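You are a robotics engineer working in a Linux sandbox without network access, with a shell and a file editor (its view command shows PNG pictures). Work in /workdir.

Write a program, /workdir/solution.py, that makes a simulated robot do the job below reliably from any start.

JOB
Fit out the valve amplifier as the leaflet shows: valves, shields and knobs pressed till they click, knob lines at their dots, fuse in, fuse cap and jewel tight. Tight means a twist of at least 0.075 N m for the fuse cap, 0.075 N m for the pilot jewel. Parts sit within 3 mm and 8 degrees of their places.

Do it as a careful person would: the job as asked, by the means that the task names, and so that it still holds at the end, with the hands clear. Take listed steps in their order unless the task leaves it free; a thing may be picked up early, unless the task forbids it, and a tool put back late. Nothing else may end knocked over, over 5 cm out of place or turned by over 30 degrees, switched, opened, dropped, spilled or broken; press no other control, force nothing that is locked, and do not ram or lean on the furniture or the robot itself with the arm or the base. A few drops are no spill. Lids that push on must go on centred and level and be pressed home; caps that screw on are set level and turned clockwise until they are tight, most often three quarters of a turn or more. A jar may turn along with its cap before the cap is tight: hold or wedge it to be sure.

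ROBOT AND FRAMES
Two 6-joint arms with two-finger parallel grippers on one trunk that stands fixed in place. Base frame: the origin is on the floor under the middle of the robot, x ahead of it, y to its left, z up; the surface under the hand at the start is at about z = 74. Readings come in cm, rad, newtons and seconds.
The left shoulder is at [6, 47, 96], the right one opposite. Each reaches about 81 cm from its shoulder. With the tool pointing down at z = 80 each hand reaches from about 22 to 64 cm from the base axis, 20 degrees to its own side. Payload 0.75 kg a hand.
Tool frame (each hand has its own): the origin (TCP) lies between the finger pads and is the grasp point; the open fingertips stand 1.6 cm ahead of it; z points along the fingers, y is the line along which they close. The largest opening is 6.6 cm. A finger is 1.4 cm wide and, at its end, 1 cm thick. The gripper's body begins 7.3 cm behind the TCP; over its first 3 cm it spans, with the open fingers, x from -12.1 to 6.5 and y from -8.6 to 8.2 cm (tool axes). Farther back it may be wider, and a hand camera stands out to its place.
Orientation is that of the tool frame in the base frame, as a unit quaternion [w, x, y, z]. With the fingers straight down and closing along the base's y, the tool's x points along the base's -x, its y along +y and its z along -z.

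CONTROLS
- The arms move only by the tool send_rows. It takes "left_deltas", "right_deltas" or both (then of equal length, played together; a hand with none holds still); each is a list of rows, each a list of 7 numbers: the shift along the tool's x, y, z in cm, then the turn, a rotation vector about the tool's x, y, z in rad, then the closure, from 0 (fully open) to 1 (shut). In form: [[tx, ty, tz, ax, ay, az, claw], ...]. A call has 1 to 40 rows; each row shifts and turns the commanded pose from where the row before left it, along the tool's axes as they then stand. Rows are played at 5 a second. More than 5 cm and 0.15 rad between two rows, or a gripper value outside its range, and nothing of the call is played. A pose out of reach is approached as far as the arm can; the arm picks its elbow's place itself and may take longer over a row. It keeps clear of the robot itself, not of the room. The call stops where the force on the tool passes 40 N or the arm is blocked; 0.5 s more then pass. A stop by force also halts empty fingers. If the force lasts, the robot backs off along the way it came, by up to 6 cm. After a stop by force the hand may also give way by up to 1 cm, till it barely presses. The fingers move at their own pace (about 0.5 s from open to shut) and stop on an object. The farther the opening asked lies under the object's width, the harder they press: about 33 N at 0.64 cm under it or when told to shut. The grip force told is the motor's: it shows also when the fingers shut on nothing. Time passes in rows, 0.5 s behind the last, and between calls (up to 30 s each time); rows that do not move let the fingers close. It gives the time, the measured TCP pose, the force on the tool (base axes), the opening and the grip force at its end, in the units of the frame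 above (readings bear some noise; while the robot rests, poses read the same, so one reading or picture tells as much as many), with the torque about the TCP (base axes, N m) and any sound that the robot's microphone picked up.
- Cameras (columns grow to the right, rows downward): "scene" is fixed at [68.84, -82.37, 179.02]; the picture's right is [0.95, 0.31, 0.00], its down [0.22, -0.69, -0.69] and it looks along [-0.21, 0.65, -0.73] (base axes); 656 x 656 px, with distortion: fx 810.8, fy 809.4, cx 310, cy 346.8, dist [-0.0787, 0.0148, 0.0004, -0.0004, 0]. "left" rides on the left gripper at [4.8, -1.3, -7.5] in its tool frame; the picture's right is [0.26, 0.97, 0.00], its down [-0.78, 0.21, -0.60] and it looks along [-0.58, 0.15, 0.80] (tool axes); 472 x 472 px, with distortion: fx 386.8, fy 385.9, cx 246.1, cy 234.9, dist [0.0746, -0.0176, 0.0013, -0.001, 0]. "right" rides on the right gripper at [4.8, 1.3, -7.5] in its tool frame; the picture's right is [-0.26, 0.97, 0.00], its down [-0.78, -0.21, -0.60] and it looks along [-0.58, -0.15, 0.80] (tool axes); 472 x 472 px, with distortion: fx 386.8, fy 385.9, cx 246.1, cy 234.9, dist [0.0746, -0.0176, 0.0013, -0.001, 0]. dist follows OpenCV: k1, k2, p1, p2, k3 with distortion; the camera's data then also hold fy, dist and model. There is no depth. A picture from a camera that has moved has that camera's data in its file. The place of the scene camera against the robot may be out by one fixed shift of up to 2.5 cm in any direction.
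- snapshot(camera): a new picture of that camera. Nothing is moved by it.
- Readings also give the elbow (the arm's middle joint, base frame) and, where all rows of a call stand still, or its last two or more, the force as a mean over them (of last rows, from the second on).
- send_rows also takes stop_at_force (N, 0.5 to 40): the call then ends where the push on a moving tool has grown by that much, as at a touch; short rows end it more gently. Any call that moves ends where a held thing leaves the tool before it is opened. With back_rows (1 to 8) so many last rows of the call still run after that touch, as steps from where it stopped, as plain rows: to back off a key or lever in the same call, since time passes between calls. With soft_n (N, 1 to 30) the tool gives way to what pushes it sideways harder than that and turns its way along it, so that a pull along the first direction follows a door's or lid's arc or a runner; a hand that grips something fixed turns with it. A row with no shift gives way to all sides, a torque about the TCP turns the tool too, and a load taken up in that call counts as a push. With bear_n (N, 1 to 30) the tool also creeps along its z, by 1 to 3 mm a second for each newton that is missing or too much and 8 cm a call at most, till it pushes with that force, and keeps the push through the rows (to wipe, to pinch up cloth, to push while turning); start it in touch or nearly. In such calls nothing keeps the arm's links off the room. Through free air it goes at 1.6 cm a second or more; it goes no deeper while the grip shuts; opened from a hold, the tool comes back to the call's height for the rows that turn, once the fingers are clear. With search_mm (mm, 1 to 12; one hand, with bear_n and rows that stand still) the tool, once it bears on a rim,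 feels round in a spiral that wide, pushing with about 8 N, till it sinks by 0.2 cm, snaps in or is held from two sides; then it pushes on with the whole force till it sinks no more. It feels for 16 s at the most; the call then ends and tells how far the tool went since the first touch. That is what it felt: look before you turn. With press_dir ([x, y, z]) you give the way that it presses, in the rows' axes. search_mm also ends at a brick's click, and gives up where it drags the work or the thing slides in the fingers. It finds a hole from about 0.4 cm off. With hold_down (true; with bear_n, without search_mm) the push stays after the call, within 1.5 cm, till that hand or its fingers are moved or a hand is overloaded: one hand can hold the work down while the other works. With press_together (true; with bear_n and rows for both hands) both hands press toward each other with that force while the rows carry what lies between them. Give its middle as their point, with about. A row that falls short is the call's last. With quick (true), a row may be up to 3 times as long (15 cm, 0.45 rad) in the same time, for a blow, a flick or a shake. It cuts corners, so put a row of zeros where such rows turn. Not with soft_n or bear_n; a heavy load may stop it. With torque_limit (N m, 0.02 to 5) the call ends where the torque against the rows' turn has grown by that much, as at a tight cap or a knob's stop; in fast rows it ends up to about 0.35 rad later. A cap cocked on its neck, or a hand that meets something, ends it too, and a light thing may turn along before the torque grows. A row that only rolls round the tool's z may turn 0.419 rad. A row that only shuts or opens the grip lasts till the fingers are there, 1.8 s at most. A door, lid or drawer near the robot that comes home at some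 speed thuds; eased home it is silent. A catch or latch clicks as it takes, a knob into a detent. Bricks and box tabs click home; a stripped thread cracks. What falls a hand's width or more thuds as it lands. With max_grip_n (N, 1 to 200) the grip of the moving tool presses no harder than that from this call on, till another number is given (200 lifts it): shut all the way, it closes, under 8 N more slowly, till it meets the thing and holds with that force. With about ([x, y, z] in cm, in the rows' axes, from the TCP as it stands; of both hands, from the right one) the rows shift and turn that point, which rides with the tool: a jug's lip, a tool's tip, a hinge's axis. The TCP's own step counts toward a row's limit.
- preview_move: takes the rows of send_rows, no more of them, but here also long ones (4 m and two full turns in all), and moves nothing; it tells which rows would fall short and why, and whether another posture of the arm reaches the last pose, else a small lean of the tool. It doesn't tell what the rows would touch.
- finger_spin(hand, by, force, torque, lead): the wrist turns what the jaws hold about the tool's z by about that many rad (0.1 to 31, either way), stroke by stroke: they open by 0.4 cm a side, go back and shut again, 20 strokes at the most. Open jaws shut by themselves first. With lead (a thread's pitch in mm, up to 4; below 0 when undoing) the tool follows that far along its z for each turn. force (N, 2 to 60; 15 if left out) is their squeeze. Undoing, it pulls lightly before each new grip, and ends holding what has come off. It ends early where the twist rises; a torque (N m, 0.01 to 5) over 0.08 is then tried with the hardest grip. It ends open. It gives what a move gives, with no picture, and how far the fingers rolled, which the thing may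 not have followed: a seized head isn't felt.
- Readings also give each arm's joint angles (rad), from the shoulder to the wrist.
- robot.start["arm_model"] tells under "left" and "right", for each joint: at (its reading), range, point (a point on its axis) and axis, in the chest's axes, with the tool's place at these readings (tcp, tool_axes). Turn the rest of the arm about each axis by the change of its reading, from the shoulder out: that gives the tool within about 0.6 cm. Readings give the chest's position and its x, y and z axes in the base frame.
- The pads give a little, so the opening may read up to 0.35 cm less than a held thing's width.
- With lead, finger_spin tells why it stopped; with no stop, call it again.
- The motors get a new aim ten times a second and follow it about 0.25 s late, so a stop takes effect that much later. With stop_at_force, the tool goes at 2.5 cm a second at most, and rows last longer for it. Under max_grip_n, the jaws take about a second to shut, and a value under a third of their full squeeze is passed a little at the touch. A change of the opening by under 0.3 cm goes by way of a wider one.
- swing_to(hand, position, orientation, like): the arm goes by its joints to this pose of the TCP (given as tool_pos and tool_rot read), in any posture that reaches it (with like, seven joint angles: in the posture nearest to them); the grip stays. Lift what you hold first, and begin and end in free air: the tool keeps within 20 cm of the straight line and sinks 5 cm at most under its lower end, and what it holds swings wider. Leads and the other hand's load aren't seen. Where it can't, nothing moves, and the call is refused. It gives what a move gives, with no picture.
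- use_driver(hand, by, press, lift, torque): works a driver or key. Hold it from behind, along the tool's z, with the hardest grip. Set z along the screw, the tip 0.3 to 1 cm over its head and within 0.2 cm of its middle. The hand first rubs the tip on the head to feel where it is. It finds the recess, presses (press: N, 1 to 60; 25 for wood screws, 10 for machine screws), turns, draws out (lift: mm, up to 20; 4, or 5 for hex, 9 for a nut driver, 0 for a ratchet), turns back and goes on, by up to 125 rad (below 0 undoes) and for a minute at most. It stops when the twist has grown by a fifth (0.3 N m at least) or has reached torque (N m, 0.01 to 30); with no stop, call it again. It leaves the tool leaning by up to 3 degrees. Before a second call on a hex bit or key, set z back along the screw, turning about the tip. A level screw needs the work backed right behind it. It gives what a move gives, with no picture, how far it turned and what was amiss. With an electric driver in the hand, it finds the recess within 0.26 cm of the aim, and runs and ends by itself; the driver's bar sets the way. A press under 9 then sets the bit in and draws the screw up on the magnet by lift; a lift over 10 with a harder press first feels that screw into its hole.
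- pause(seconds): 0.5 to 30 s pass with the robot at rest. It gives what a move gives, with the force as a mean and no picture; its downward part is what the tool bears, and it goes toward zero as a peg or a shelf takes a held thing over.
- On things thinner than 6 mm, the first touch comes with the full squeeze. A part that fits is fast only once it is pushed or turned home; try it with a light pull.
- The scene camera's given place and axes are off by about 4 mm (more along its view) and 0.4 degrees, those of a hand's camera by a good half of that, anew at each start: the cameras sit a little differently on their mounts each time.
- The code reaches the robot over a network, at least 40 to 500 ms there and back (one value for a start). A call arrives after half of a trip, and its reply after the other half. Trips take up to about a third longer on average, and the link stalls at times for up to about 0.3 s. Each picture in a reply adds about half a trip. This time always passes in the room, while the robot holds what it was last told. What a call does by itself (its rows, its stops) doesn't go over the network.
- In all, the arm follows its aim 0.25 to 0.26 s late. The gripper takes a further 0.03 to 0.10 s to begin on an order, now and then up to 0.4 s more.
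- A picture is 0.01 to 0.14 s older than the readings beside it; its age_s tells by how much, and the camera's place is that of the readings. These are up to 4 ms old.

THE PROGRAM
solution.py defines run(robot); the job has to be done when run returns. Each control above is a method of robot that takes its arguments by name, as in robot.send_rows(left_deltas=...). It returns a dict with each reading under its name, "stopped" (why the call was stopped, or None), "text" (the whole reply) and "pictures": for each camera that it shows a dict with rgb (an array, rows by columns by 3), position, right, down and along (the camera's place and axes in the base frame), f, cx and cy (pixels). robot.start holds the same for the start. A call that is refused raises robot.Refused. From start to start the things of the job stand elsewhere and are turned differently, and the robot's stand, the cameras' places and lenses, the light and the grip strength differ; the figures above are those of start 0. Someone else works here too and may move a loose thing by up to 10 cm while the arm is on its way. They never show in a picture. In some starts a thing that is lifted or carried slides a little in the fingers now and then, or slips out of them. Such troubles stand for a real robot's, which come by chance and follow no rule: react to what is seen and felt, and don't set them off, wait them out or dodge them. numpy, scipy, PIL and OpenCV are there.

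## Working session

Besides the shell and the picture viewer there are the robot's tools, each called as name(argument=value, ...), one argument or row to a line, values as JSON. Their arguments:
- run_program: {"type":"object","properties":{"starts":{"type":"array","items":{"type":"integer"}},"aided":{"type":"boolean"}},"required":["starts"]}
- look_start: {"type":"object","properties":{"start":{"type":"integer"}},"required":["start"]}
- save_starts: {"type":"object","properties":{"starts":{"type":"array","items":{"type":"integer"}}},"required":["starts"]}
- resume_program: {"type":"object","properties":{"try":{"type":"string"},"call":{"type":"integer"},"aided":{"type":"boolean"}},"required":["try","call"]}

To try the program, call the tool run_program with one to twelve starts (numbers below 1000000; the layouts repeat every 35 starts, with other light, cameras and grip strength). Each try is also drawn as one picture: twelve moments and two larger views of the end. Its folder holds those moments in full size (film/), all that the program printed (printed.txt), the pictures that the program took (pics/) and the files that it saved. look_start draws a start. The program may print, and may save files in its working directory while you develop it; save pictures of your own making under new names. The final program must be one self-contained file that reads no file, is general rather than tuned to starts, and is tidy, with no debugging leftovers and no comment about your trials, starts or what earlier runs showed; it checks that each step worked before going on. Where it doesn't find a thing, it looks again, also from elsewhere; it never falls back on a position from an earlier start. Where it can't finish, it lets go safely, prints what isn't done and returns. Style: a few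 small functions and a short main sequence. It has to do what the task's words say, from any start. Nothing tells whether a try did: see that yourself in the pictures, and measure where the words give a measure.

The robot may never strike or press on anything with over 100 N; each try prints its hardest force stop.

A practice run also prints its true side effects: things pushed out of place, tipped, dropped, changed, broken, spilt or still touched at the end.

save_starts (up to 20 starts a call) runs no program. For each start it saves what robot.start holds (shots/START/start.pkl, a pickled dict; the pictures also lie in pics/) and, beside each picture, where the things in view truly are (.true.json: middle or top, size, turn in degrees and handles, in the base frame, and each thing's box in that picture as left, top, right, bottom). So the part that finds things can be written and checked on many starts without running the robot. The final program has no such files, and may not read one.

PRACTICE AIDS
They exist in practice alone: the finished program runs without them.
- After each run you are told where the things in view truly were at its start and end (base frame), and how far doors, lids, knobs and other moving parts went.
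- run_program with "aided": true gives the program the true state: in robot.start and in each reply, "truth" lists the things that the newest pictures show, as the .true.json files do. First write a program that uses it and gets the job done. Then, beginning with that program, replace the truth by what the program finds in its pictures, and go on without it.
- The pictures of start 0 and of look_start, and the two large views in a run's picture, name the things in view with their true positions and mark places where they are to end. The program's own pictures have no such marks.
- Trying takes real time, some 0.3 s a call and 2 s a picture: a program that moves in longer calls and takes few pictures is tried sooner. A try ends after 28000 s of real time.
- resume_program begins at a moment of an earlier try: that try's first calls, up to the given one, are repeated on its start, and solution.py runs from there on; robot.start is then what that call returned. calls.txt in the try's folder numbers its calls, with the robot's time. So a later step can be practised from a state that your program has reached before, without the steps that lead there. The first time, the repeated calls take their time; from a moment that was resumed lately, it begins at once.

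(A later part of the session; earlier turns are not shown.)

View /workdir/v/z.png

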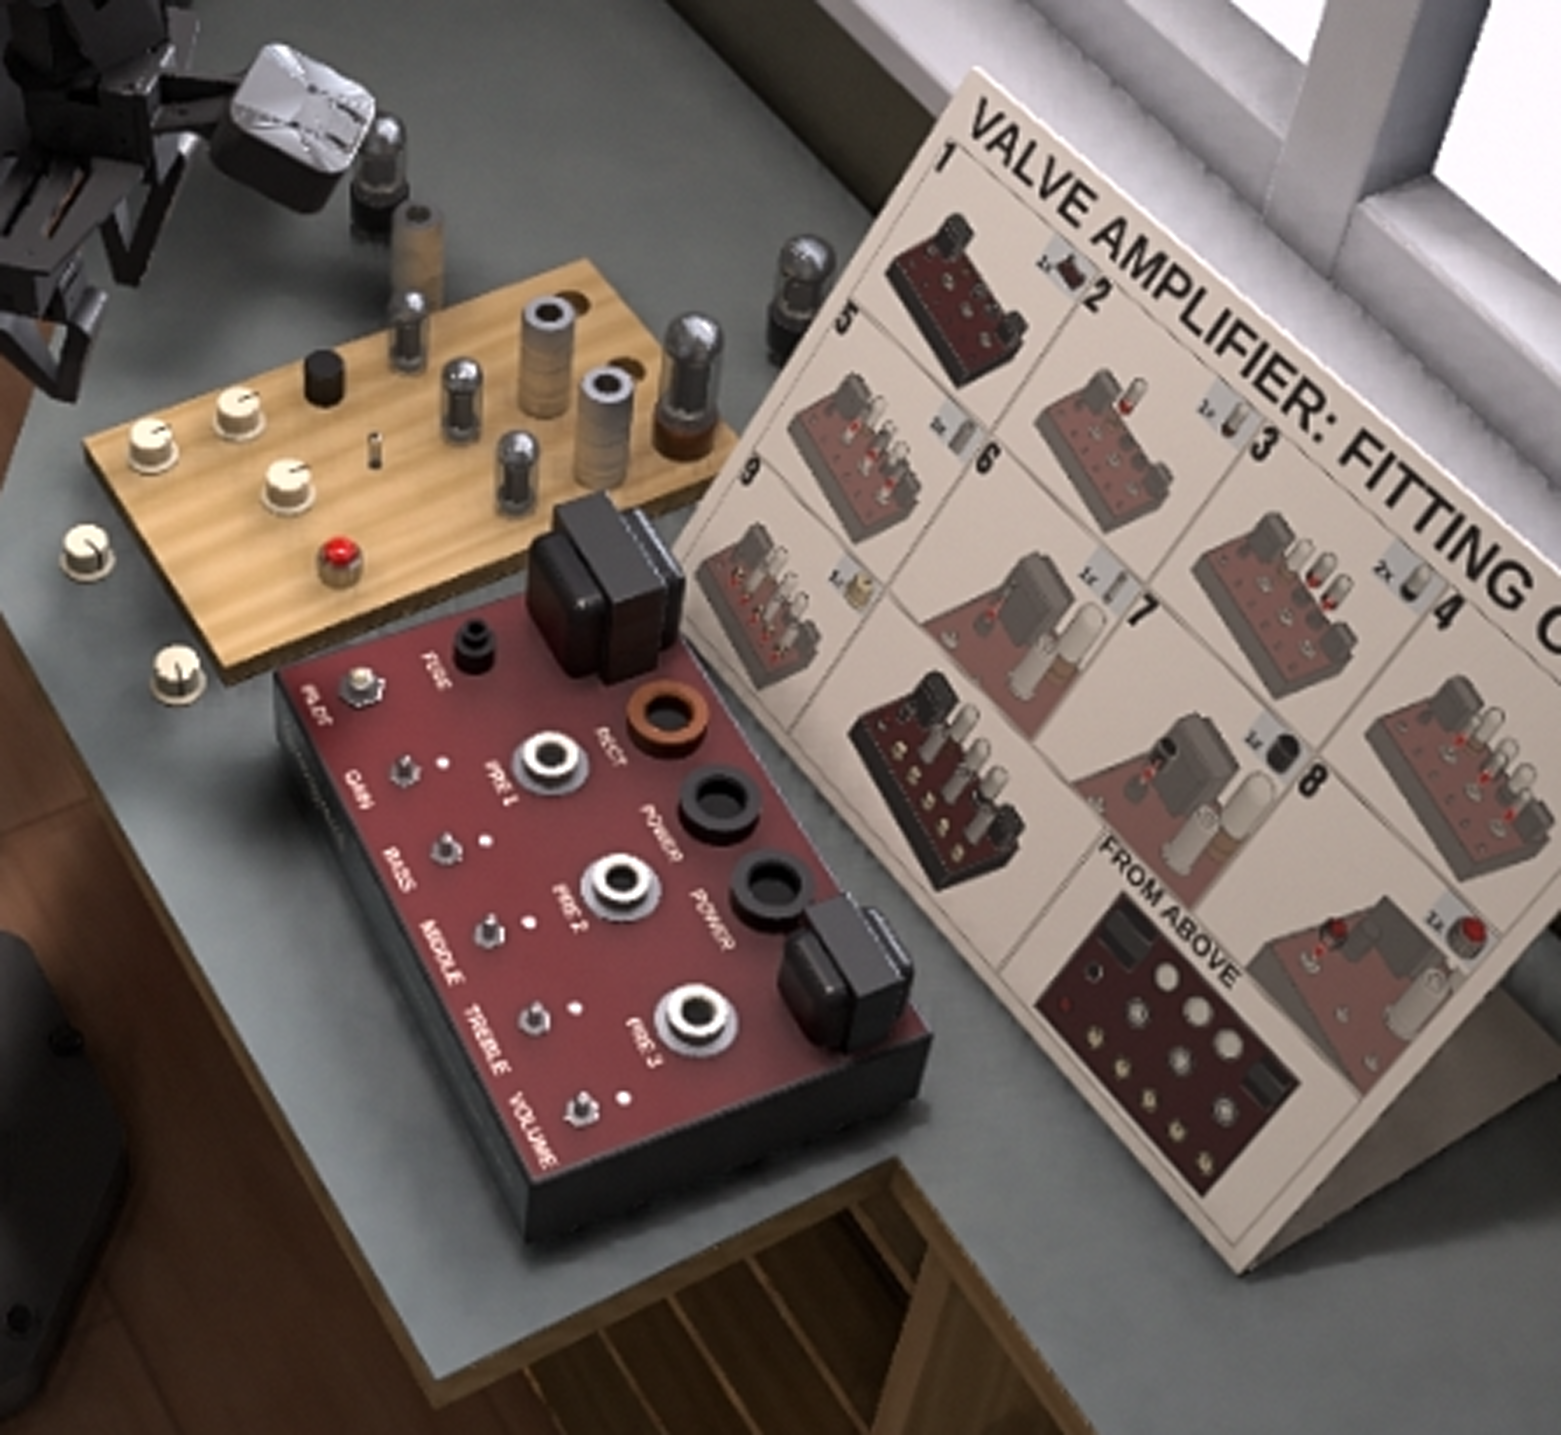

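View /workdir/v/sc0.png

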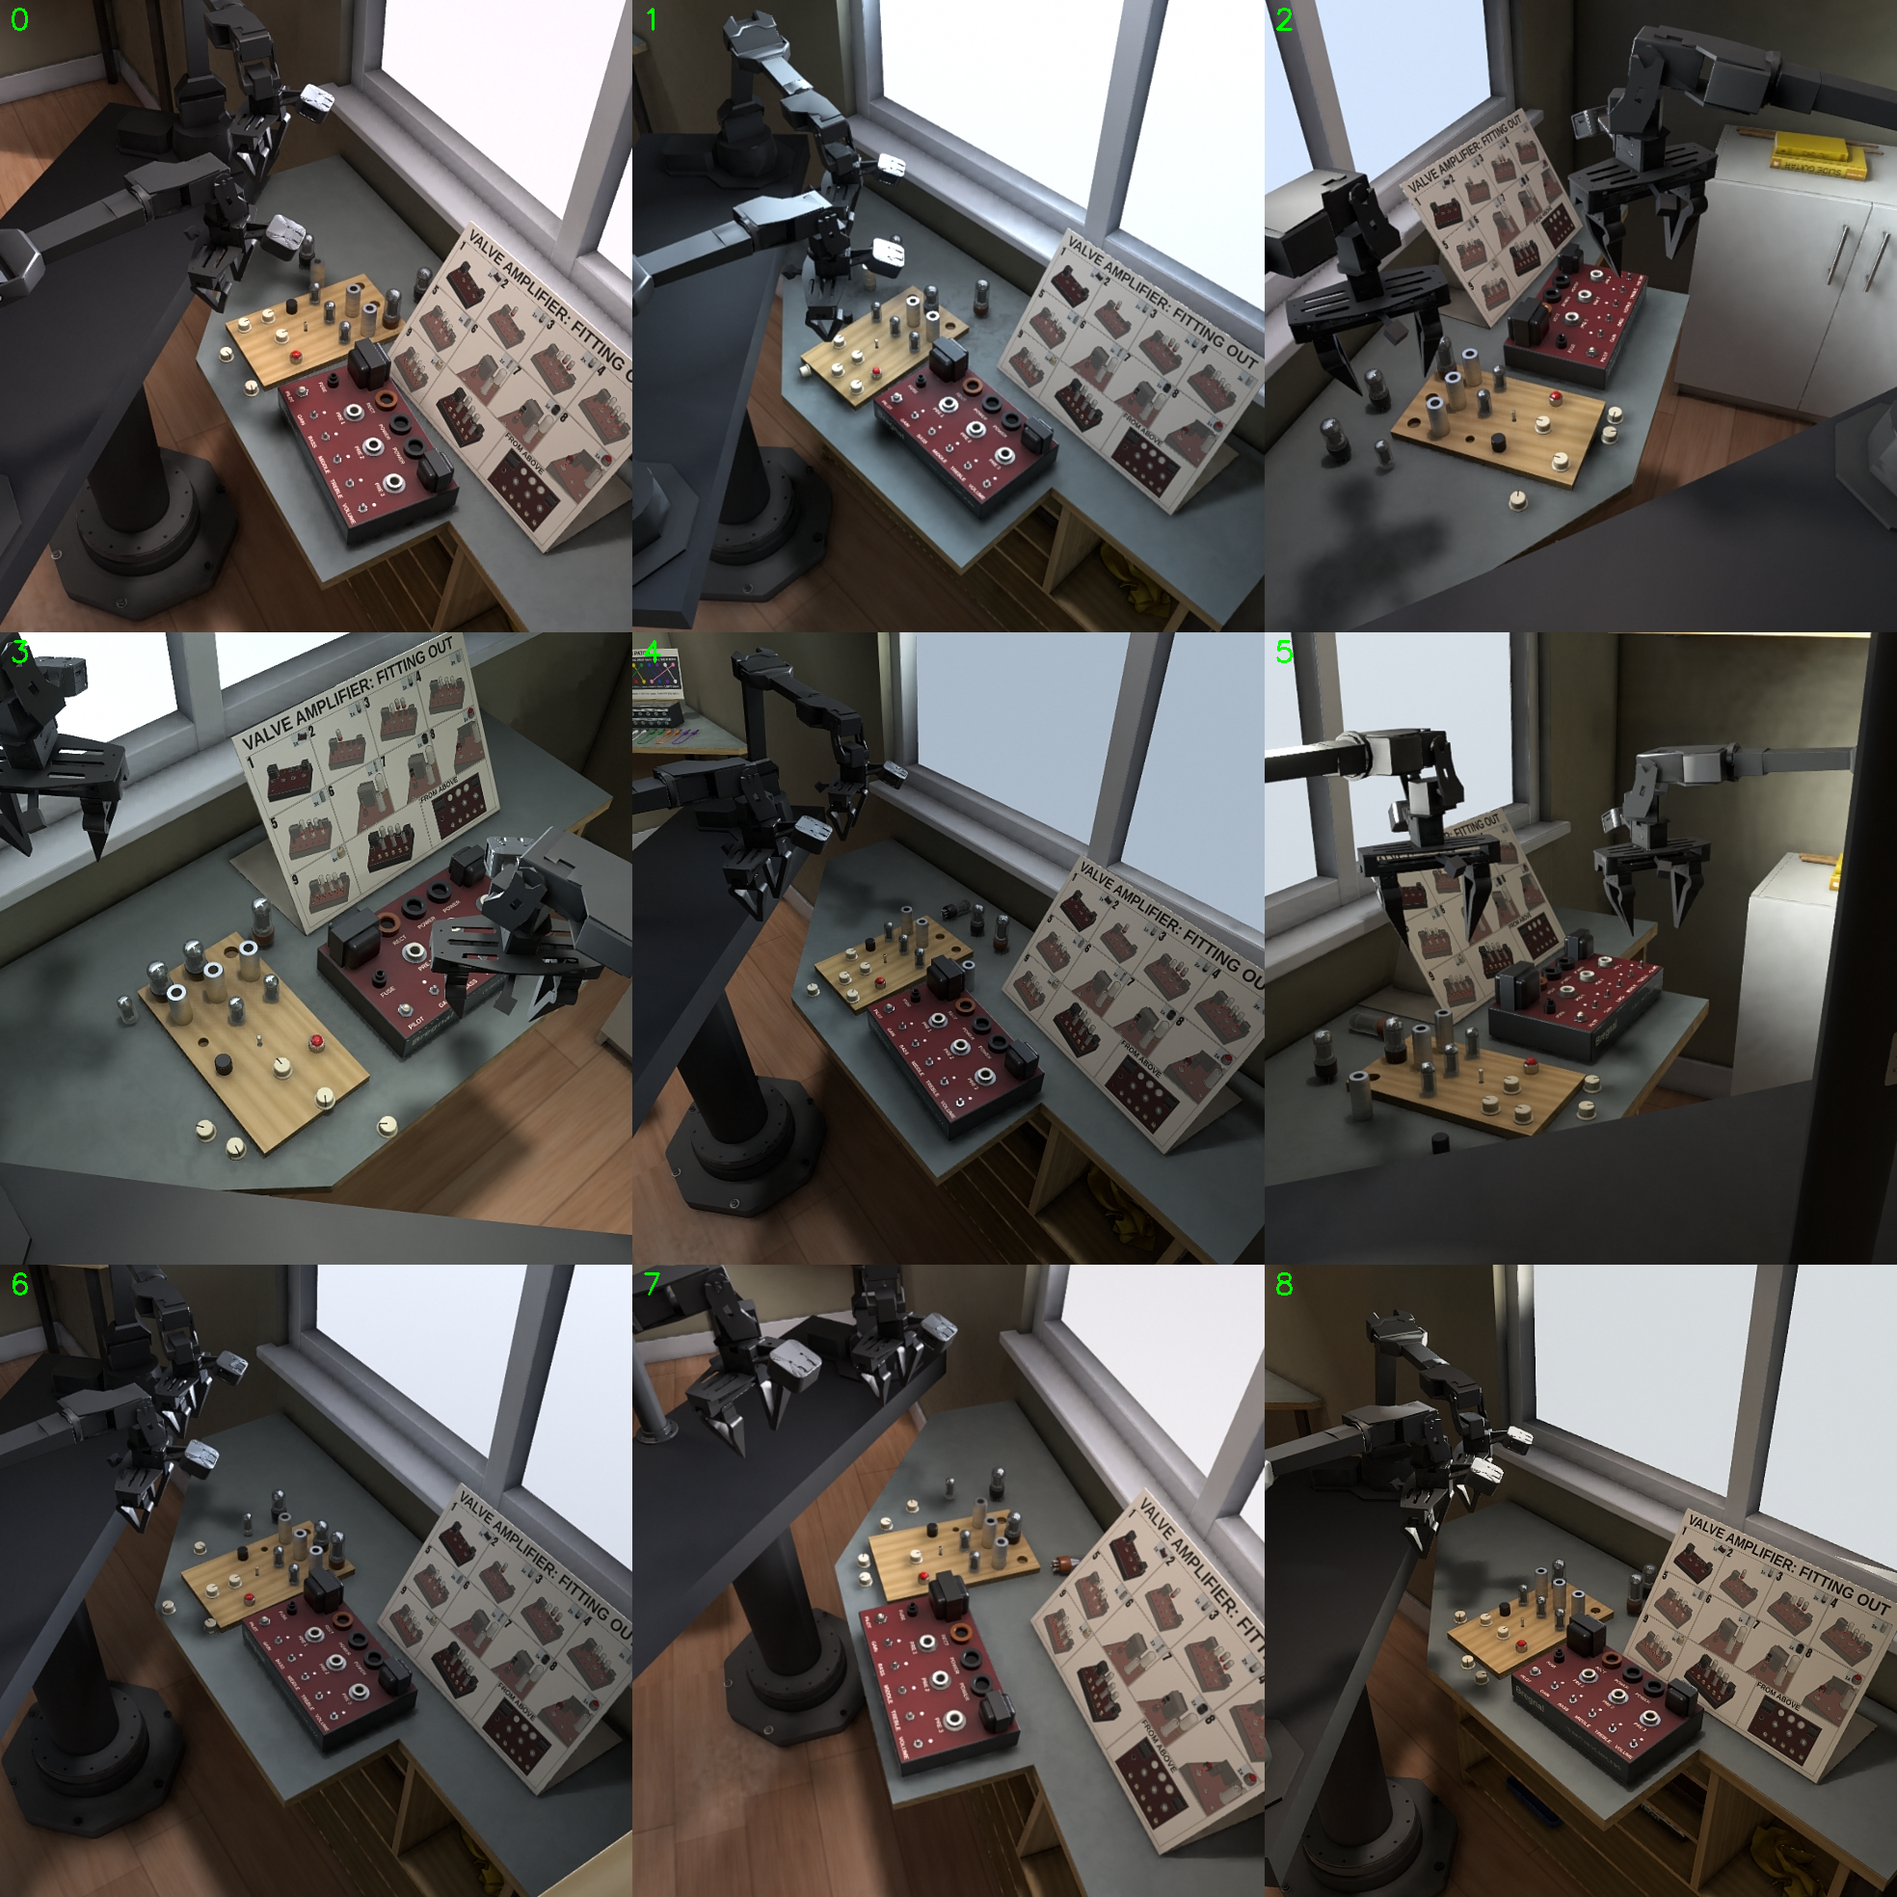

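```bash
cd /workdir; python3 -c "
import json,pickle
for s in range(35):
    d=pickle.load(open(f'shots/{s}/start.pkl','rb'))
    T={}
    for c in ['scene','left','right']:
        for t in json.load(open(f'shots/{s}/pics/000_{c}.true.json'))['things']:
            T[(t['name'],tuple(t['centre']))]=t
    print('==',s,d['pictures']['scene']['position'],d['left_tool_pos'],d['right_tool_pos'],len(T))
    for t in T.values():
        if t['name']=='amplifier chassis' or t['tilt']!=0 or t['name'] not in ('glass fuse','rectifier valve','power valve','preamp valve','valve shield','pointer knob'): print('   ',{k:v for k,v in t.items() if k!='box'})
"
```

```text
== 0 [ 68.84 -82.37 179.02] [30.87, 17.43, 105.83] [34.38, -8.38, 100.86] 16
    {'name': 'amplifier chassis', 'centre': [56.0, -10.9, 79.7], 'size': [28.0, 18.0, 11.4], 'yaw': -50.0, 'tilt': 0, 'foot_top_z': [74.0, 85.4]}
== 1 [  53.13 -101.95  183.83] [34.62, 7.46, 98.31] [35.57, -22.1, 102.5] 16
    {'name': 'amplifier chassis', 'centre': [56.4, -23.4, 79.7], 'size': [28.0, 18.0, 11.4], 'yaw': -48.0, 'tilt': 0, 'foot_top_z': [74.0, 85.4]}
    {'name': 'pointer knob', 'centre': [26.4, -9.4, 75.0], 'size': [2.2, 2.2, 1.7], 'yaw': 122.0, 'tilt': 87, 'foot_top_z': [73.6, 76.5]}
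== 2 [-13.29  10.19 142.94] [34.26, 8.97, 100.33] [30.35, -18.26, 109.35] 16
    {'name': 'amplifier chassis', 'centre': [59.4, -26.3, 79.7], 'size': [28.0, 18.0, 11.4], 'yaw': -46.0, 'tilt': 0, 'foot_top_z': [74.0, 85.4]}
== 3 [ -4.59   8.12 160.7 ] [39.84, 35.32, 110.66] [34.61, -7.26, 98.2] 16
    {'name': 'amplifier chassis', 'centre': [56.3, -4.1, 79.7], 'size': [28.0, 18.0, 11.4], 'yaw': -46.0, 'tilt': 0, 'foot_top_z': [74.0, 85.4]}
== 4 [ 66.62 -77.01 147.57] [37.77, 17.93, 98.36] [32.94, -12.99, 100.94] 16
    {'name': 'amplifier chassis', 'centre': [62.6, -18.5, 79.7], 'size': [28.0, 18.0, 11.4], 'yaw': -51.0, 'tilt': 0, 'foot_top_z': [74.0, 85.4]}
    {'name': 'power valve', 'centre': [59.2, 25.2, 75.6], 'size': [3.2, 3.2, 7.9], 'yaw': -35.0, 'tilt': 92, 'foot_top_z': [73.6, 77.5]}
    {'name': 'fuse cap', 'centre': [42.7, 7.9, 76.7], 'size': [2.1, 2.1, 2.2], 'yaw': -45.0, 'tilt': 0, 'foot_top_z': [75.6, 77.8]}
== 5 [-52.96  29.54 134.8 ] [32.57, 13.89, 102.37] [38.9, -15.27, 98.29] 16
    {'name': 'amplifier chassis', 'centre': [61.0, -13.7, 79.7], 'size': [28.0, 18.0, 11.4], 'yaw': -47.0, 'tilt': 0, 'foot_top_z': [74.0, 85.4]}
    {'name': 'rectifier valve', 'centre': [65.6, 19.3, 75.6], 'size': [3.2, 3.2, 9.3], 'yaw': -41.0, 'tilt': 92, 'foot_top_z': [73.2, 77.9]}
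== 6 [ 79.24 -97.48 183.42] [32.61, 13.79, 102.1] [33.8, -10.51, 100.87] 16
    {'name': 'amplifier chassis', 'centre': [64.1, -15.1, 79.7], 'size': [28.0, 18.0, 11.4], 'yaw': -47.0, 'tilt': 0, 'foot_top_z': [74.0, 85.4]}
== 7 [ 83.24 -63.69 156.7 ] [33.56, 11.4, 103.17] [30.57, -17.87, 110.79] 16
    {'name': 'amplifier chassis', 'centre': [58.9, -20.7, 79.7], 'size': [28.0, 18.0, 11.4], 'yaw': -44.0, 'tilt': 0, 'foot_top_z': [74.0, 85.4]}
    {'name': 'rectifier valve', 'centre': [70.1, 14.3, 75.5], 'size': [3.2, 3.2, 9.3], 'yaw': 119.0, 'tilt': 91, 'foot_top_z': [73.6, 77.5]}
== 8 [  57.09 -113.07  160.98] [33.62, 11.08, 98.25] [31.61, -16.03, 104.01] 16
    {'name': 'amplifier chassis', 'centre': [59.4, -21.9, 79.7], 'size': [28.0, 18.0, 11.4], 'yaw': -44.0, 'tilt': 0, 'foot_top_z': [74.0, 85.4]}
== 9 [ 72.51 -88.51 181.36] [30.15, 18.66, 109.38] [33.5, -11.42, 98.37] 16
    {'name': 'amplifier chassis', 'centre': [63.7, -8.4, 79.7], 'size': [28.0, 18.0, 11.4], 'yaw': -46.0, 'tilt': 0, 'foot_top_z': [74.0, 85.4]}
== 10 [-17.98  -1.97 188.21] [37.35, 18.89, 101.61] [33.22, -12.17, 98.3] 16
    {'name': 'amplifier chassis', 'centre': [55.0, -11.1, 79.7], 'size': [28.0, 18.0, 11.4], 'yaw': -53.0, 'tilt': 0, 'foot_top_z': [74.0, 85.4]}
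    {'name': 'rectifier valve', 'centre': [61.7, 23.2, 75.5], 'size': [3.2, 3.2, 9.3], 'yaw': -41.0, 'tilt': 91, 'foot_top_z': [73.6, 77.5]}
== 11 [-35.16  15.63 169.48] [34.37, 23.93, 109.61] [34.11, -9.32, 104.05] 16
    {'name': 'amplifier chassis', 'centre': [64.5, -8.5, 79.7], 'size': [28.0, 18.0, 11.4], 'yaw': -43.0, 'tilt': 0, 'foot_top_z': [74.0, 85.4]}
    {'name': 'pointer knob', 'centre': [32.9, 2.8, 74.8], 'size': [2.2, 2.2, 1.7], 'yaw': -22.0, 'tilt': 180, 'foot_top_z': [74.0, 75.7]}
== 12 [ 80.88 -69.95 151.75] [32.3, 14.54, 100.43] [31.66, -15.81, 106.49] 16
    {'name': 'amplifier chassis', 'centre': [62.7, -16.1, 79.7], 'size': [28.0, 18.0, 11.4], 'yaw': -43.0, 'tilt': 0, 'foot_top_z': [74.0, 85.4]}
    {'name': 'rectifier valve', 'centre': [67.6, 16.6, 75.5], 'size': [3.2, 3.2, 9.3], 'yaw': -50.0, 'tilt': 91, 'foot_top_z': [73.6, 77.5]}
== 13 [ 66.51 -88.71 187.24] [32.08, 15.03, 101.93] [32.77, -13.37, 105.24] 16
    {'name': 'amplifier chassis', 'centre': [55.3, -18.2, 79.7], 'size': [28.0, 18.0, 11.4], 'yaw': -45.0, 'tilt': 0, 'foot_top_z': [74.0, 85.4]}
== 14 [ 60.63 -85.62 146.75] [33.9, 10.15, 98.31] [31.22, -16.79, 104.78] 16
    {'name': 'amplifier chassis', 'centre': [58.1, -23.1, 79.7], 'size': [28.0, 18.0, 11.4], 'yaw': -48.0, 'tilt': 0, 'foot_top_z': [74.0, 85.4]}
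    {'name': 'rectifier valve', 'centre': [61.3, 9.0, 75.5], 'size': [3.2, 3.2, 9.3], 'yaw': -53.0, 'tilt': 91, 'foot_top_z': [73.6, 77.5]}
    {'name': 'pointer knob', 'centre': [23.5, -8.2, 75.0], 'size': [2.2, 2.2, 1.7], 'yaw': 106.0, 'tilt': 90, 'foot_top_z': [73.6, 76.5]}
    {'name': 'pointer knob', 'centre': [31.1, -14.8, 75.0], 'size': [2.2, 2.2, 1.7], 'yaw': -35.0, 'tilt': 87, 'foot_top_z': [73.6, 76.5]}
    {'name': 'pointer knob', 'centre': [41.0, -19.2, 74.8], 'size': [2.2, 2.2, 1.7], 'yaw': -92.0, 'tilt': 180, 'foot_top_z': [74.0, 75.7]}
== 15 [ 73.77 -88.24 177.47] [34.2, 24.07, 109.92] [33.87, -10.3, 98.26] 16
    {'name': 'amplifier chassis', 'centre': [54.7, -11.8, 79.7], 'size': [28.0, 18.0, 11.4], 'yaw': -39.0, 'tilt': 0, 'foot_top_z': [74.0, 85.4]}
    {'name': 'rectifier valve', 'centre': [62.7, 11.4, 75.7], 'size': [3.2, 3.2, 9.3], 'yaw': 46.0, 'tilt': 88, 'foot_top_z': [73.3, 78.1]}
== 16 [-11.49  15.68 145.02] [30.75, 17.7, 108.28] [26.33, -12.2, 109.56] 16
    {'name': 'amplifier chassis', 'centre': [58.4, -14.1, 79.7], 'size': [28.0, 18.0, 11.4], 'yaw': -49.0, 'tilt': 0, 'foot_top_z': [74.0, 85.4]}
    {'name': 'rectifier valve', 'centre': [67.2, 17.4, 75.6], 'size': [3.2, 3.2, 9.3], 'yaw': 106.0, 'tilt': 91, 'foot_top_z': [73.7, 77.4]}
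    {'name': 'power valve', 'centre': [49.2, 31.8, 75.6], 'size': [3.2, 3.2, 7.9], 'yaw': 1.0, 'tilt': 91, 'foot_top_z': [73.2, 77.9]}
== 17 [-43.35  11.19 155.13] [33.08, 12.74, 103.92] [26.75, -11.25, 106.47] 16
    {'name': 'amplifier chassis', 'centre': [58.3, -13.1, 79.7], 'size': [28.0, 18.0, 11.4], 'yaw': -45.0, 'tilt': 0, 'foot_top_z': [74.0, 85.4]}
    {'name': 'power valve', 'centre': [62.9, 21.2, 75.6], 'size': [3.2, 3.2, 7.9], 'yaw': 142.0, 'tilt': 92, 'foot_top_z': [73.6, 77.5]}
    {'name': 'pointer knob', 'centre': [29.2, 7.6, 75.0], 'size': [2.2, 2.2, 1.7], 'yaw': -138.0, 'tilt': 87, 'foot_top_z': [73.6, 76.5]}
== 18 [  77.06 -102.72  182.55] [38.01, 17.43, 98.28] [32.18, -14.71, 100.93] 16
    {'name': 'amplifier chassis', 'centre': [61.8, -19.0, 79.7], 'size': [28.0, 18.0, 11.4], 'yaw': -50.0, 'tilt': 0, 'foot_top_z': [74.0, 85.4]}
== 19 [  71.4  -111.31  166.58] [32.72, 13.7, 105.66] [33.5, -11.43, 104.38] 16
    {'name': 'amplifier chassis', 'centre': [53.2, -19.0, 79.7], 'size': [28.0, 18.0, 11.4], 'yaw': -49.0, 'tilt': 0, 'foot_top_z': [74.0, 85.4]}
    {'name': 'power valve', 'centre': [44.9, 28.6, 75.6], 'size': [3.2, 3.2, 7.9], 'yaw': 8.0, 'tilt': 91, 'foot_top_z': [73.2, 77.9]}
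== 20 [-20.26 -20.42 137.77] [34.7, 6.92, 98.17] [39.4, -28.54, 104.42] 16
    {'name': 'amplifier chassis', 'centre': [59.7, -26.3, 79.7], 'size': [28.0, 18.0, 11.4], 'yaw': -45.0, 'tilt': 0, 'foot_top_z': [74.0, 85.4]}
    {'name': 'power valve', 'centre': [58.4, 18.5, 75.6], 'size': [3.2, 3.2, 7.9], 'yaw': 120.0, 'tilt': 92, 'foot_top_z': [73.6, 77.5]}
    {'name': 'power valve', 'centre': [64.7, 12.5, 75.6], 'size': [3.2, 3.2, 7.9], 'yaw': -50.0, 'tilt': 92, 'foot_top_z': [73.3, 77.8]}
    {'name': 'pointer knob', 'centre': [38.1, -18.4, 74.8], 'size': [2.2, 2.2, 1.7], 'yaw': -3.0, 'tilt': 180, 'foot_top_z': [74.0, 75.7]}
== 21 [ 64.28 -86.78 186.2 ] [29.35, 19.83, 109.9] [34.77, -6.52, 100.35] 16
    {'name': 'amplifier chassis', 'centre': [62.2, -11.0, 79.7], 'size': [28.0, 18.0, 11.4], 'yaw': -55.0, 'tilt': 0, 'foot_top_z': [74.0, 85.4]}
    {'name': 'pointer knob', 'centre': [29.7, 1.0, 75.0], 'size': [2.2, 2.2, 1.7], 'yaw': 147.0, 'tilt': 87, 'foot_top_z': [73.6, 76.5]}
== 22 [ 34.1  -35.51 173.8 ] [31.46, 16.38, 105.49] [27.9, -7.98, 105.91] 16
    {'name': 'amplifier chassis', 'centre': [58.9, -14.0, 79.7], 'size': [28.0, 18.0, 11.4], 'yaw': -45.0, 'tilt': 0, 'foot_top_z': [74.0, 85.4]}
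== 23 [ 67.49 -95.99 175.32] [35.5, 22.17, 104.28] [28.49, -5.42, 106.93] 16
    {'name': 'amplifier chassis', 'centre': [57.1, -9.4, 79.7], 'size': [28.0, 18.0, 11.4], 'yaw': -40.0, 'tilt': 0, 'foot_top_z': [74.0, 85.4]}
    {'name': 'power valve', 'centre': [49.6, 34.8, 75.6], 'size': [3.2, 3.2, 7.9], 'yaw': 147.0, 'tilt': 92, 'foot_top_z': [73.6, 77.5]}
    {'name': 'pointer knob', 'centre': [26.8, 3.2, 75.0], 'size': [2.2, 2.2, 1.7], 'yaw': 142.0, 'tilt': 90, 'foot_top_z': [73.6, 76.5]}
== 24 [ 84.4 -71.4 154.6] [26.82, 11.04, 107.05] [31.58, -16.03, 109.16] 16
    {'name': 'amplifier chassis', 'centre': [66.9, -13.8, 79.7], 'size': [28.0, 18.0, 11.4], 'yaw': -40.0, 'tilt': 0, 'foot_top_z': [74.0, 85.4]}
== 25 [ 82.66 -69.04 156.81] [32.27, 14.57, 105.91] [31.26, -16.69, 106.28] 16
    {'name': 'amplifier chassis', 'centre': [63.9, -15.3, 79.7], 'size': [28.0, 18.0, 11.4], 'yaw': -45.0, 'tilt': 0, 'foot_top_z': [74.0, 85.4]}
    {'name': 'pointer knob', 'centre': [40.1, -12.6, 74.8], 'size': [2.2, 2.2, 1.7], 'yaw': 88.0, 'tilt': 180, 'foot_top_z': [74.0, 75.7]}
== 26 [ 100.77 -101.44  172.75] [27.13, 10.44, 106.5] [33.67, -10.92, 100.66] 16
    {'name': 'amplifier chassis', 'centre': [66.2, -15.1, 79.7], 'size': [28.0, 18.0, 11.4], 'yaw': -57.0, 'tilt': 0, 'foot_top_z': [74.0, 85.4]}
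== 27 [-27.56 -19.5  121.34] [33.15, 12.58, 104.14] [32.63, -13.7, 105.91] 16
    {'name': 'amplifier chassis', 'centre': [57.8, -21.7, 79.7], 'size': [28.0, 18.0, 11.4], 'yaw': -43.0, 'tilt': 0, 'foot_top_z': [74.0, 85.4]}
    {'name': 'power valve', 'centre': [58.6, 19.4, 75.6], 'size': [3.2, 3.2, 7.9], 'yaw': -49.0, 'tilt': 92, 'foot_top_z': [73.4, 77.8]}
    {'name': 'pointer knob', 'centre': [30.8, -5.8, 75.0], 'size': [2.2, 2.2, 1.7], 'yaw': -42.0, 'tilt': 87, 'foot_top_z': [73.6, 76.5]}
    {'name': 'pointer knob', 'centre': [31.9, -12.8, 74.8], 'size': [2.2, 2.2, 1.7], 'yaw': -50.0, 'tilt': 180, 'foot_top_z': [74.0, 75.7]}
== 28 [ 83.56 -98.23 173.52] [33.49, 11.57, 105.39] [32.09, -14.99, 105.76] 16
    {'name': 'amplifier chassis', 'centre': [63.0, -16.6, 79.7], 'size': [28.0, 18.0, 11.4], 'yaw': -50.0, 'tilt': 0, 'foot_top_z': [74.0, 85.4]}
    {'name': 'pointer knob', 'centre': [29.4, 4.0, 74.8], 'size': [2.2, 2.2, 1.7], 'yaw': -73.0, 'tilt': 180, 'foot_top_z': [74.0, 75.7]}
== 29 [-49.01  39.49 134.91] [34.51, 23.7, 106.69] [34.75, -6.77, 100.6] 16
    {'name': 'amplifier chassis', 'centre': [61.5, -12.8, 79.7], 'size': [28.0, 18.0, 11.4], 'yaw': -44.0, 'tilt': 0, 'foot_top_z': [74.0, 85.4]}
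    {'name': 'power valve', 'centre': [61.1, 29.7, 75.6], 'size': [3.2, 3.2, 7.9], 'yaw': -46.0, 'tilt': 92, 'foot_top_z': [73.6, 77.5]}
== 30 [ 66.01 -65.39 156.52] [32.7, 13.76, 106.16] [26.86, -10.98, 107.41] 16
    {'name': 'amplifier chassis', 'centre': [57.9, -16.3, 79.7], 'size': [28.0, 18.0, 11.4], 'yaw': -46.0, 'tilt': 0, 'foot_top_z': [74.0, 85.4]}
== 31 [ 71.27 -74.24 146.25] [38.0, 17.31, 98.24] [27.07, -10.31, 106.25] 16
    {'name': 'amplifier chassis', 'centre': [63.8, -10.8, 79.7], 'size': [28.0, 18.0, 11.4], 'yaw': -44.0, 'tilt': 0, 'foot_top_z': [74.0, 85.4]}
    {'name': 'rectifier valve', 'centre': [66.9, 19.1, 75.6], 'size': [3.2, 3.2, 9.3], 'yaw': 113.0, 'tilt': 91, 'foot_top_z': [73.3, 77.8]}
    {'name': 'power valve', 'centre': [59.3, 24.5, 75.6], 'size': [3.2, 3.2, 7.9], 'yaw': 131.0, 'tilt': 92, 'foot_top_z': [73.6, 77.5]}
== 32 [ 62.96 -75.24 140.7 ] [31.21, 16.85, 110.66] [34.47, -7.86, 98.19] 16
    {'name': 'amplifier chassis', 'centre': [54.2, -12.8, 79.7], 'size': [28.0, 18.0, 11.4], 'yaw': -45.0, 'tilt': 0, 'foot_top_z': [74.0, 85.4]}
    {'name': 'pointer knob', 'centre': [33.8, -4.3, 75.0], 'size': [2.2, 2.2, 1.7], 'yaw': 128.0, 'tilt': 88, 'foot_top_z': [73.7, 76.4]}
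== 33 [-14.19  17.6  144.09] [33.1, 12.54, 98.38] [30.73, -17.61, 106.73] 16
    {'name': 'amplifier chassis', 'centre': [55.9, -18.6, 79.7], 'size': [28.0, 18.0, 11.4], 'yaw': -44.0, 'tilt': 0, 'foot_top_z': [74.0, 85.4]}
    {'name': 'pointer knob', 'centre': [23.7, 2.2, 75.0], 'size': [2.2, 2.2, 1.7], 'yaw': 117.0, 'tilt': 87, 'foot_top_z': [73.6, 76.5]}
== 34 [ 55.14 -57.26 159.83] [37.32, 18.91, 101.8] [34.78, -6.69, 103.03] 16
    {'name': 'amplifier chassis', 'centre': [58.2, -9.3, 79.7], 'size': [28.0, 18.0, 11.4], 'yaw': -47.0, 'tilt': 0, 'foot_top_z': [74.0, 85.4]}
    {'name': 'power valve', 'centre': [38.5, 31.5, 75.6], 'size': [3.2, 3.2, 7.9], 'yaw': 43.0, 'tilt': 92, 'foot_top_z': [73.2, 77.9]}
    {'name': 'pointer knob', 'centre': [29.0, 0.0, 75.0], 'size': [2.2, 2.2, 1.7], 'yaw': -53.0, 'tilt': 90, 'foot_top_z': [73.6, 76.5]}
```

View /workdir/v/sc9.png

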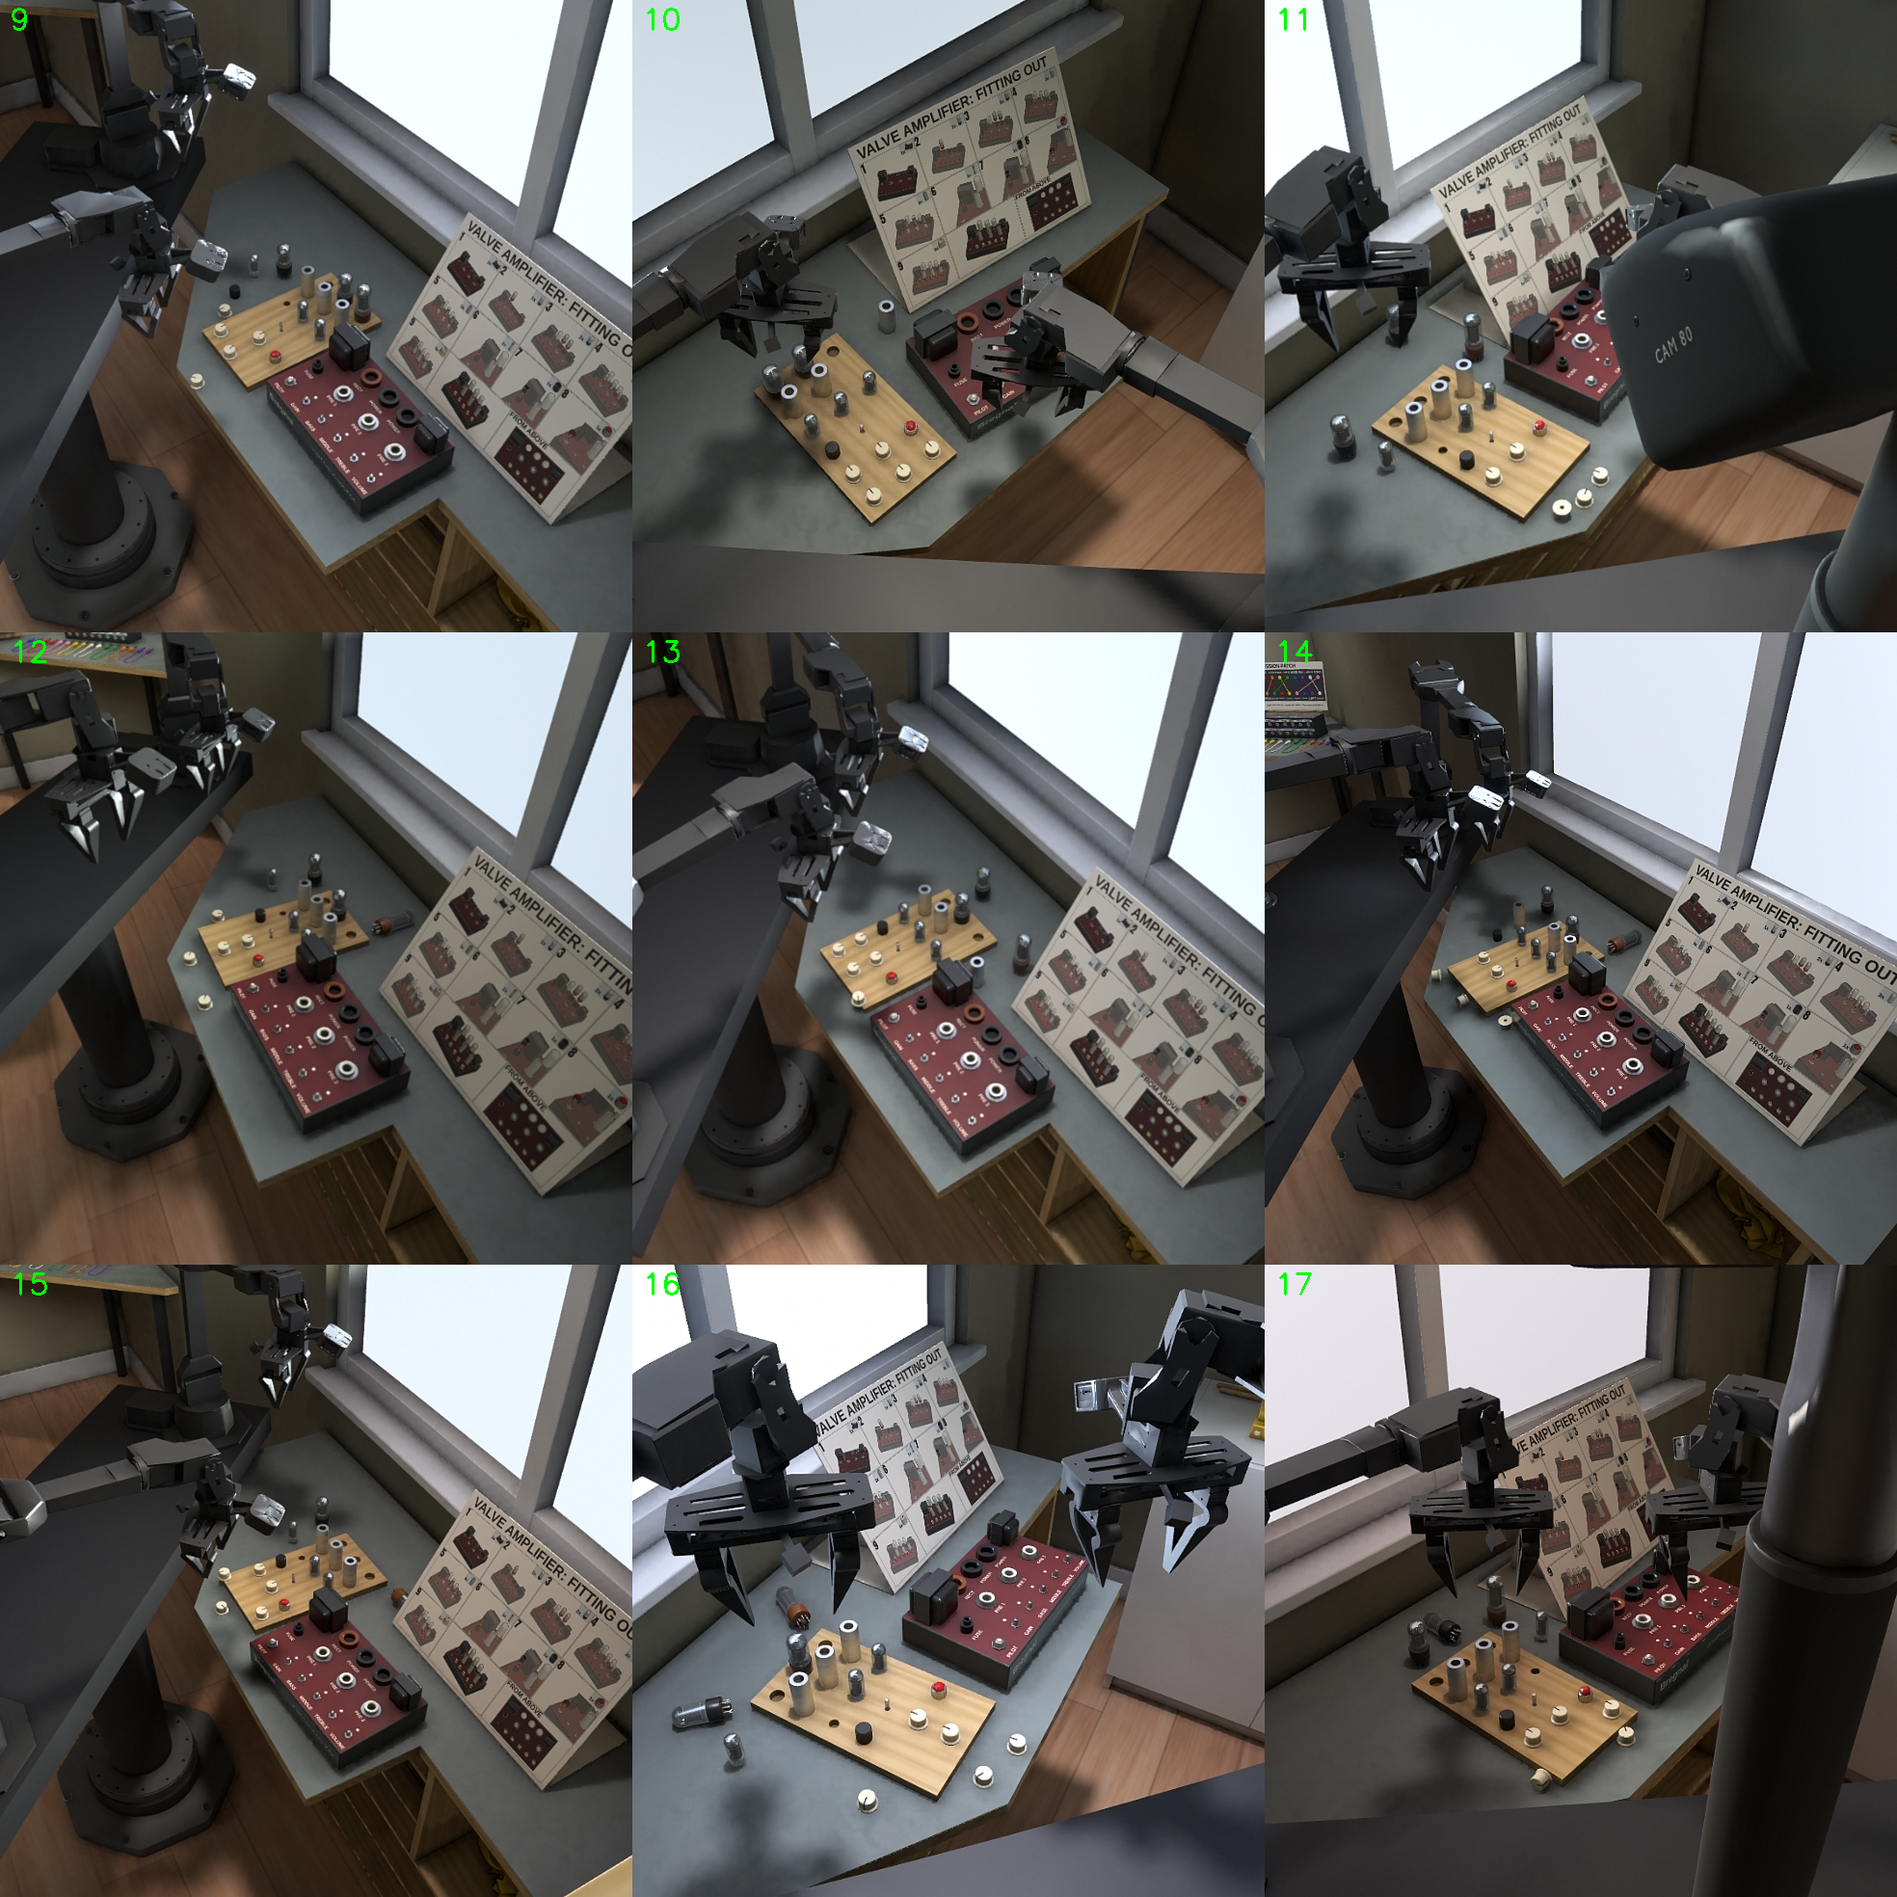

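```bash
cd /workdir; cat > truth.py <<'E'
import json,pickle,numpy as np
def things(s):
    T={}
    for c in ['scene','left','right']:
        for t in json.load(open(f'shots/{s}/pics/000_{c}.true.json'))['things']:
            T[(t['name'],tuple(t['centre']))]=t
    return list(T.values())
E
python3 -c "
from truth import *
for s in range(35):
    T=things(s)
    f=[t for t in T if t['name']=='glass fuse']
    if not f: print(s,'nofuse',set(t['name'] for t in T));continue
    f=f[0];a=np.radians(f['yaw']);R=np.array([[np.cos(a),np.sin(a)],[-np.sin(a),np.cos(a)]])
    o=[]
    for t in T:
        p=R@(np.array(t['centre'][:2])-f['centre'][:2])
        if t['name']=='amplifier chassis' or abs(t['foot_top_z'][0]-74)<0.05 or t['tilt']: o.append('%s(%.0f,%.0f%s)'%({'amplifier chassis':'C','rectifier valve':'R','power valve':'P','preamp valve':'p','valve shield':'S','pointer knob':'k'}.get(t['name'],t['name']),p[0],p[1],'' if not t['tilt'] else '/%d'%t['tilt']))
    print(s,f['centre'][:2],f['yaw'],' '.join(o))
T=things(10)
f=[t for t in T if t['name']=='glass fuse'][0];a=np.radians(f['yaw']);R=np.array([[np.cos(a),np.sin(a)],[-np.sin(a),np.cos(a)]])
for t in T: print(t['name'],(R@(np.array(t['centre'][:2])-f['centre'][:2])).round(1),t['foot_top_z'],t['yaw'])
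"
```

```text
0 [39.6, 11.0] -45.0 C(27,-4) P(-17,9) P(2,24) S(-11,8) k(-2,-15) k(7,-14)
1 [39.6, -3.1] -45.0 C(26,-2) R(6,22) P(-17,20) S(-15,11) k(-5,-14/87)
2 [43.1, -6.6] -45.0 C(25,-2) P(-14,22) P(-3,22) p(-13,15) k(3,-14) k(7,-14) k(-13,-6)
3 [39.6, 18.1] -45.0 C(28,-4) R(11,14) p(-11,15) k(-10,-9) k(6,-19) k(-12,-5)
4 nofuse {'rectifier valve', 'power valve', 'fuse cap', 'valve shield', 'amplifier chassis', 'pointer knob', 'preamp valve'}
5 [43.1, 7.5] -45.0 C(28,-2) R(8,24/92) P(-7,22) S(-12,11) k(1,-15) k(7,-13)
6 [46.7, 4.0] -45.0 C(26,-1) P(-13,12) p(-13,5) k(-2,-18) k(6,-13) k(-13,-6)
7 [46.7, 4.0] -45.0 C(26,-9) R(9,24/91) P(-14,16) p(-16,7) k(-12,-8) k(-3,-14) k(1,-15) k(-15,-2)
8 [43.1, 0.4] -45.0 C(27,-4) R(10,21) P(8,28) k(-12,-7) k(1,-14) k(6,-15)
9 [46.7, 11.0] -45.0 C(26,-2) P(-14,10) p(-18,5) k(2,-19) k(-11,-6)
10 [39.6, 11.0] -45.0 C(27,-5) R(7,24/91) S(16,13)
11 [46.7, 11.0] -45.0 C(26,-1) R(14,15) P(-14,17) P(9,28) p(-12,10) k(-4,-16/180) k(-0,-17) k(4,-17)
12 [46.7, 4.0] -45.0 C(26,-3) R(6,24/91) P(-13,16) p(-15,7) k(-2,-16) k(10,-17) k(-11,-7)
13 [39.6, 4.0] -45.0 C(27,-5) R(15,17) P(-4,22) S(14,8)
14 [39.6, -3.1] -45.0 C(27,-1) R(7,24/91) P(-14,18) S(-14,9) k(-8,-15/90) k(2,-14/87) k(12,-10/180)
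15 [39.6, 11.0] -45.0 C(27,-5) R(16,17/88) P(-14,14) P(12,27) p(-13,6) k(-1,-15)
16 [43.1, 7.5] -45.0 C(26,-4) R(10,24/91) P(-13,21/91) p(-16,13) k(-3,-16) k(4,-17) k(-13,-5)
17 [43.1, 7.5] -45.0 C(25,-4) R(12,19) P(-3,21) P(4,24/92) p(14,10) k(-10,-10/87) k(4,-13)
18 [46.7, 4.0] -45.0 C(27,-6) p(-18,1) S(-15,10) k(-2,-18) k(3,-14)
19 [39.6, 4.0] -45.0 C(26,-7) R(12,20) P(-14,21/91) k(-11,-9) k(1,-14)
20 [46.7, -3.1] -45.0 C(26,-7) R(12,13) P(-7,24/92) P(2,24/92) k(-1,-17) k(5,-17/180) k(-14,-5)
21 [43.1, 7.5] -45.0 C(27,0) P(-11,22) P(4,27) S(-15,7) k(-5,-14/87) k(6,-14) k(-11,-5)
22 [43.1, 7.5] -45.0 C(26,-4) R(15,20) S(17,10) k(-2,-16) k(13,-17)
23 [39.6, 11.0] -45.0 C(27,-2) P(-10,24/92) p(-17,3) S(-12,11) k(-4,-15/90) k(0,-16) k(7,-13) k(-11,-4)
24 [46.7, 4.0] -45.0 C(27,2) P(-15,10) P(8,20) p(-13,2) k(-4,-15) k(5,-17) k(-12,-6)
25 [46.7, 4.0] -45.0 C(26,-1) p(-16,10) k(-4,-18) k(0,-15) k(7,-16/180) k(-13,-5)
26 [46.7, 4.0] -45.0 C(27,0) S(-15,11) k(-10,-11) k(-2,-16) k(4,-16) k(-12,-4)
27 [43.1, 0.4] -45.0 C(26,-5) P(-16,17) P(-2,24/92) S(-13,9) k(-4,-13/87) k(1,-17/180) k(-13,-4)
28 [46.7, 4.0] -45.0 C(26,-3) R(14,25) P(-9,21) S(-14,9) k(-12,-12/180) k(-3,-14) k(3,-14) k(-13,-2)
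29 [46.7, 11.0] -45.0 C(27,-6) R(12,16) P(-9,20) P(-3,23/92) p(-16,7) k(-11,-8) k(-3,-16) k(6,-15) k(-14,-6)
30 [39.6, 4.0] -45.0 C(27,-1) R(10,21) k(-11,-7) k(-11,-2)
31 [43.1, 7.5] -45.0 C(28,2) R(9,25/91) P(-9,19) P(-1,23/92) p(-13,4) S(-13,12) k(-7,-15) k(-1,-16) k(7,-14)
32 [39.6, 11.0] -45.0 C(27,-7) R(10,17) P(-6,21) S(-12,11) k(2,-13) k(7,-15/88) k(-13,-8)
33 [39.6, 4.0] -45.0 C(28,-4) R(10,16) p(-13,10) k(-10,-13/87) k(2,-15) k(7,-17)
34 [39.6, 11.0] -45.0 C(28,-1) R(12,22) P(-15,14/92) P(10,28) S(-11,10) k(0,-15/90) k(5,-16)
amplifier chassis [26.5 -4.7] [74.0, 85.4] -53.0
glass fuse [0. 0.] [74.4, 77.6] -45.0
rectifier valve [ 7.  24.3] [73.6, 77.5] -41.0
power valve [-5.7 14.4] [74.5, 82.4] -45.0
power valve [-0.  14.4] [74.5, 82.4] -45.0
preamp valve [-5.7  4.8] [74.9, 80.4] -45.0
valve shield [-5.7  9.6] [75.6, 81.8] -45.0
preamp valve [-0.   4.8] [74.9, 80.4] -45.0
valve shield [-0.   9.6] [75.6, 81.8] -45.0
preamp valve [5.6 4.9] [74.9, 80.4] -45.0
valve shield [15.9 12.9] [74.0, 80.2] 111.0
pointer knob [-5.6 -9.5] [75.6, 77.3] -45.0
pointer knob [-0.  -9.6] [75.6, 77.3] -45.0
pointer knob [ 5.6 -9.5] [75.6, 77.3] -45.0
pointer knob [-5.7 -4.8] [75.6, 77.3] -45.0
pointer knob [ 0.  -4.8] [75.6, 77.3] -45.0
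```

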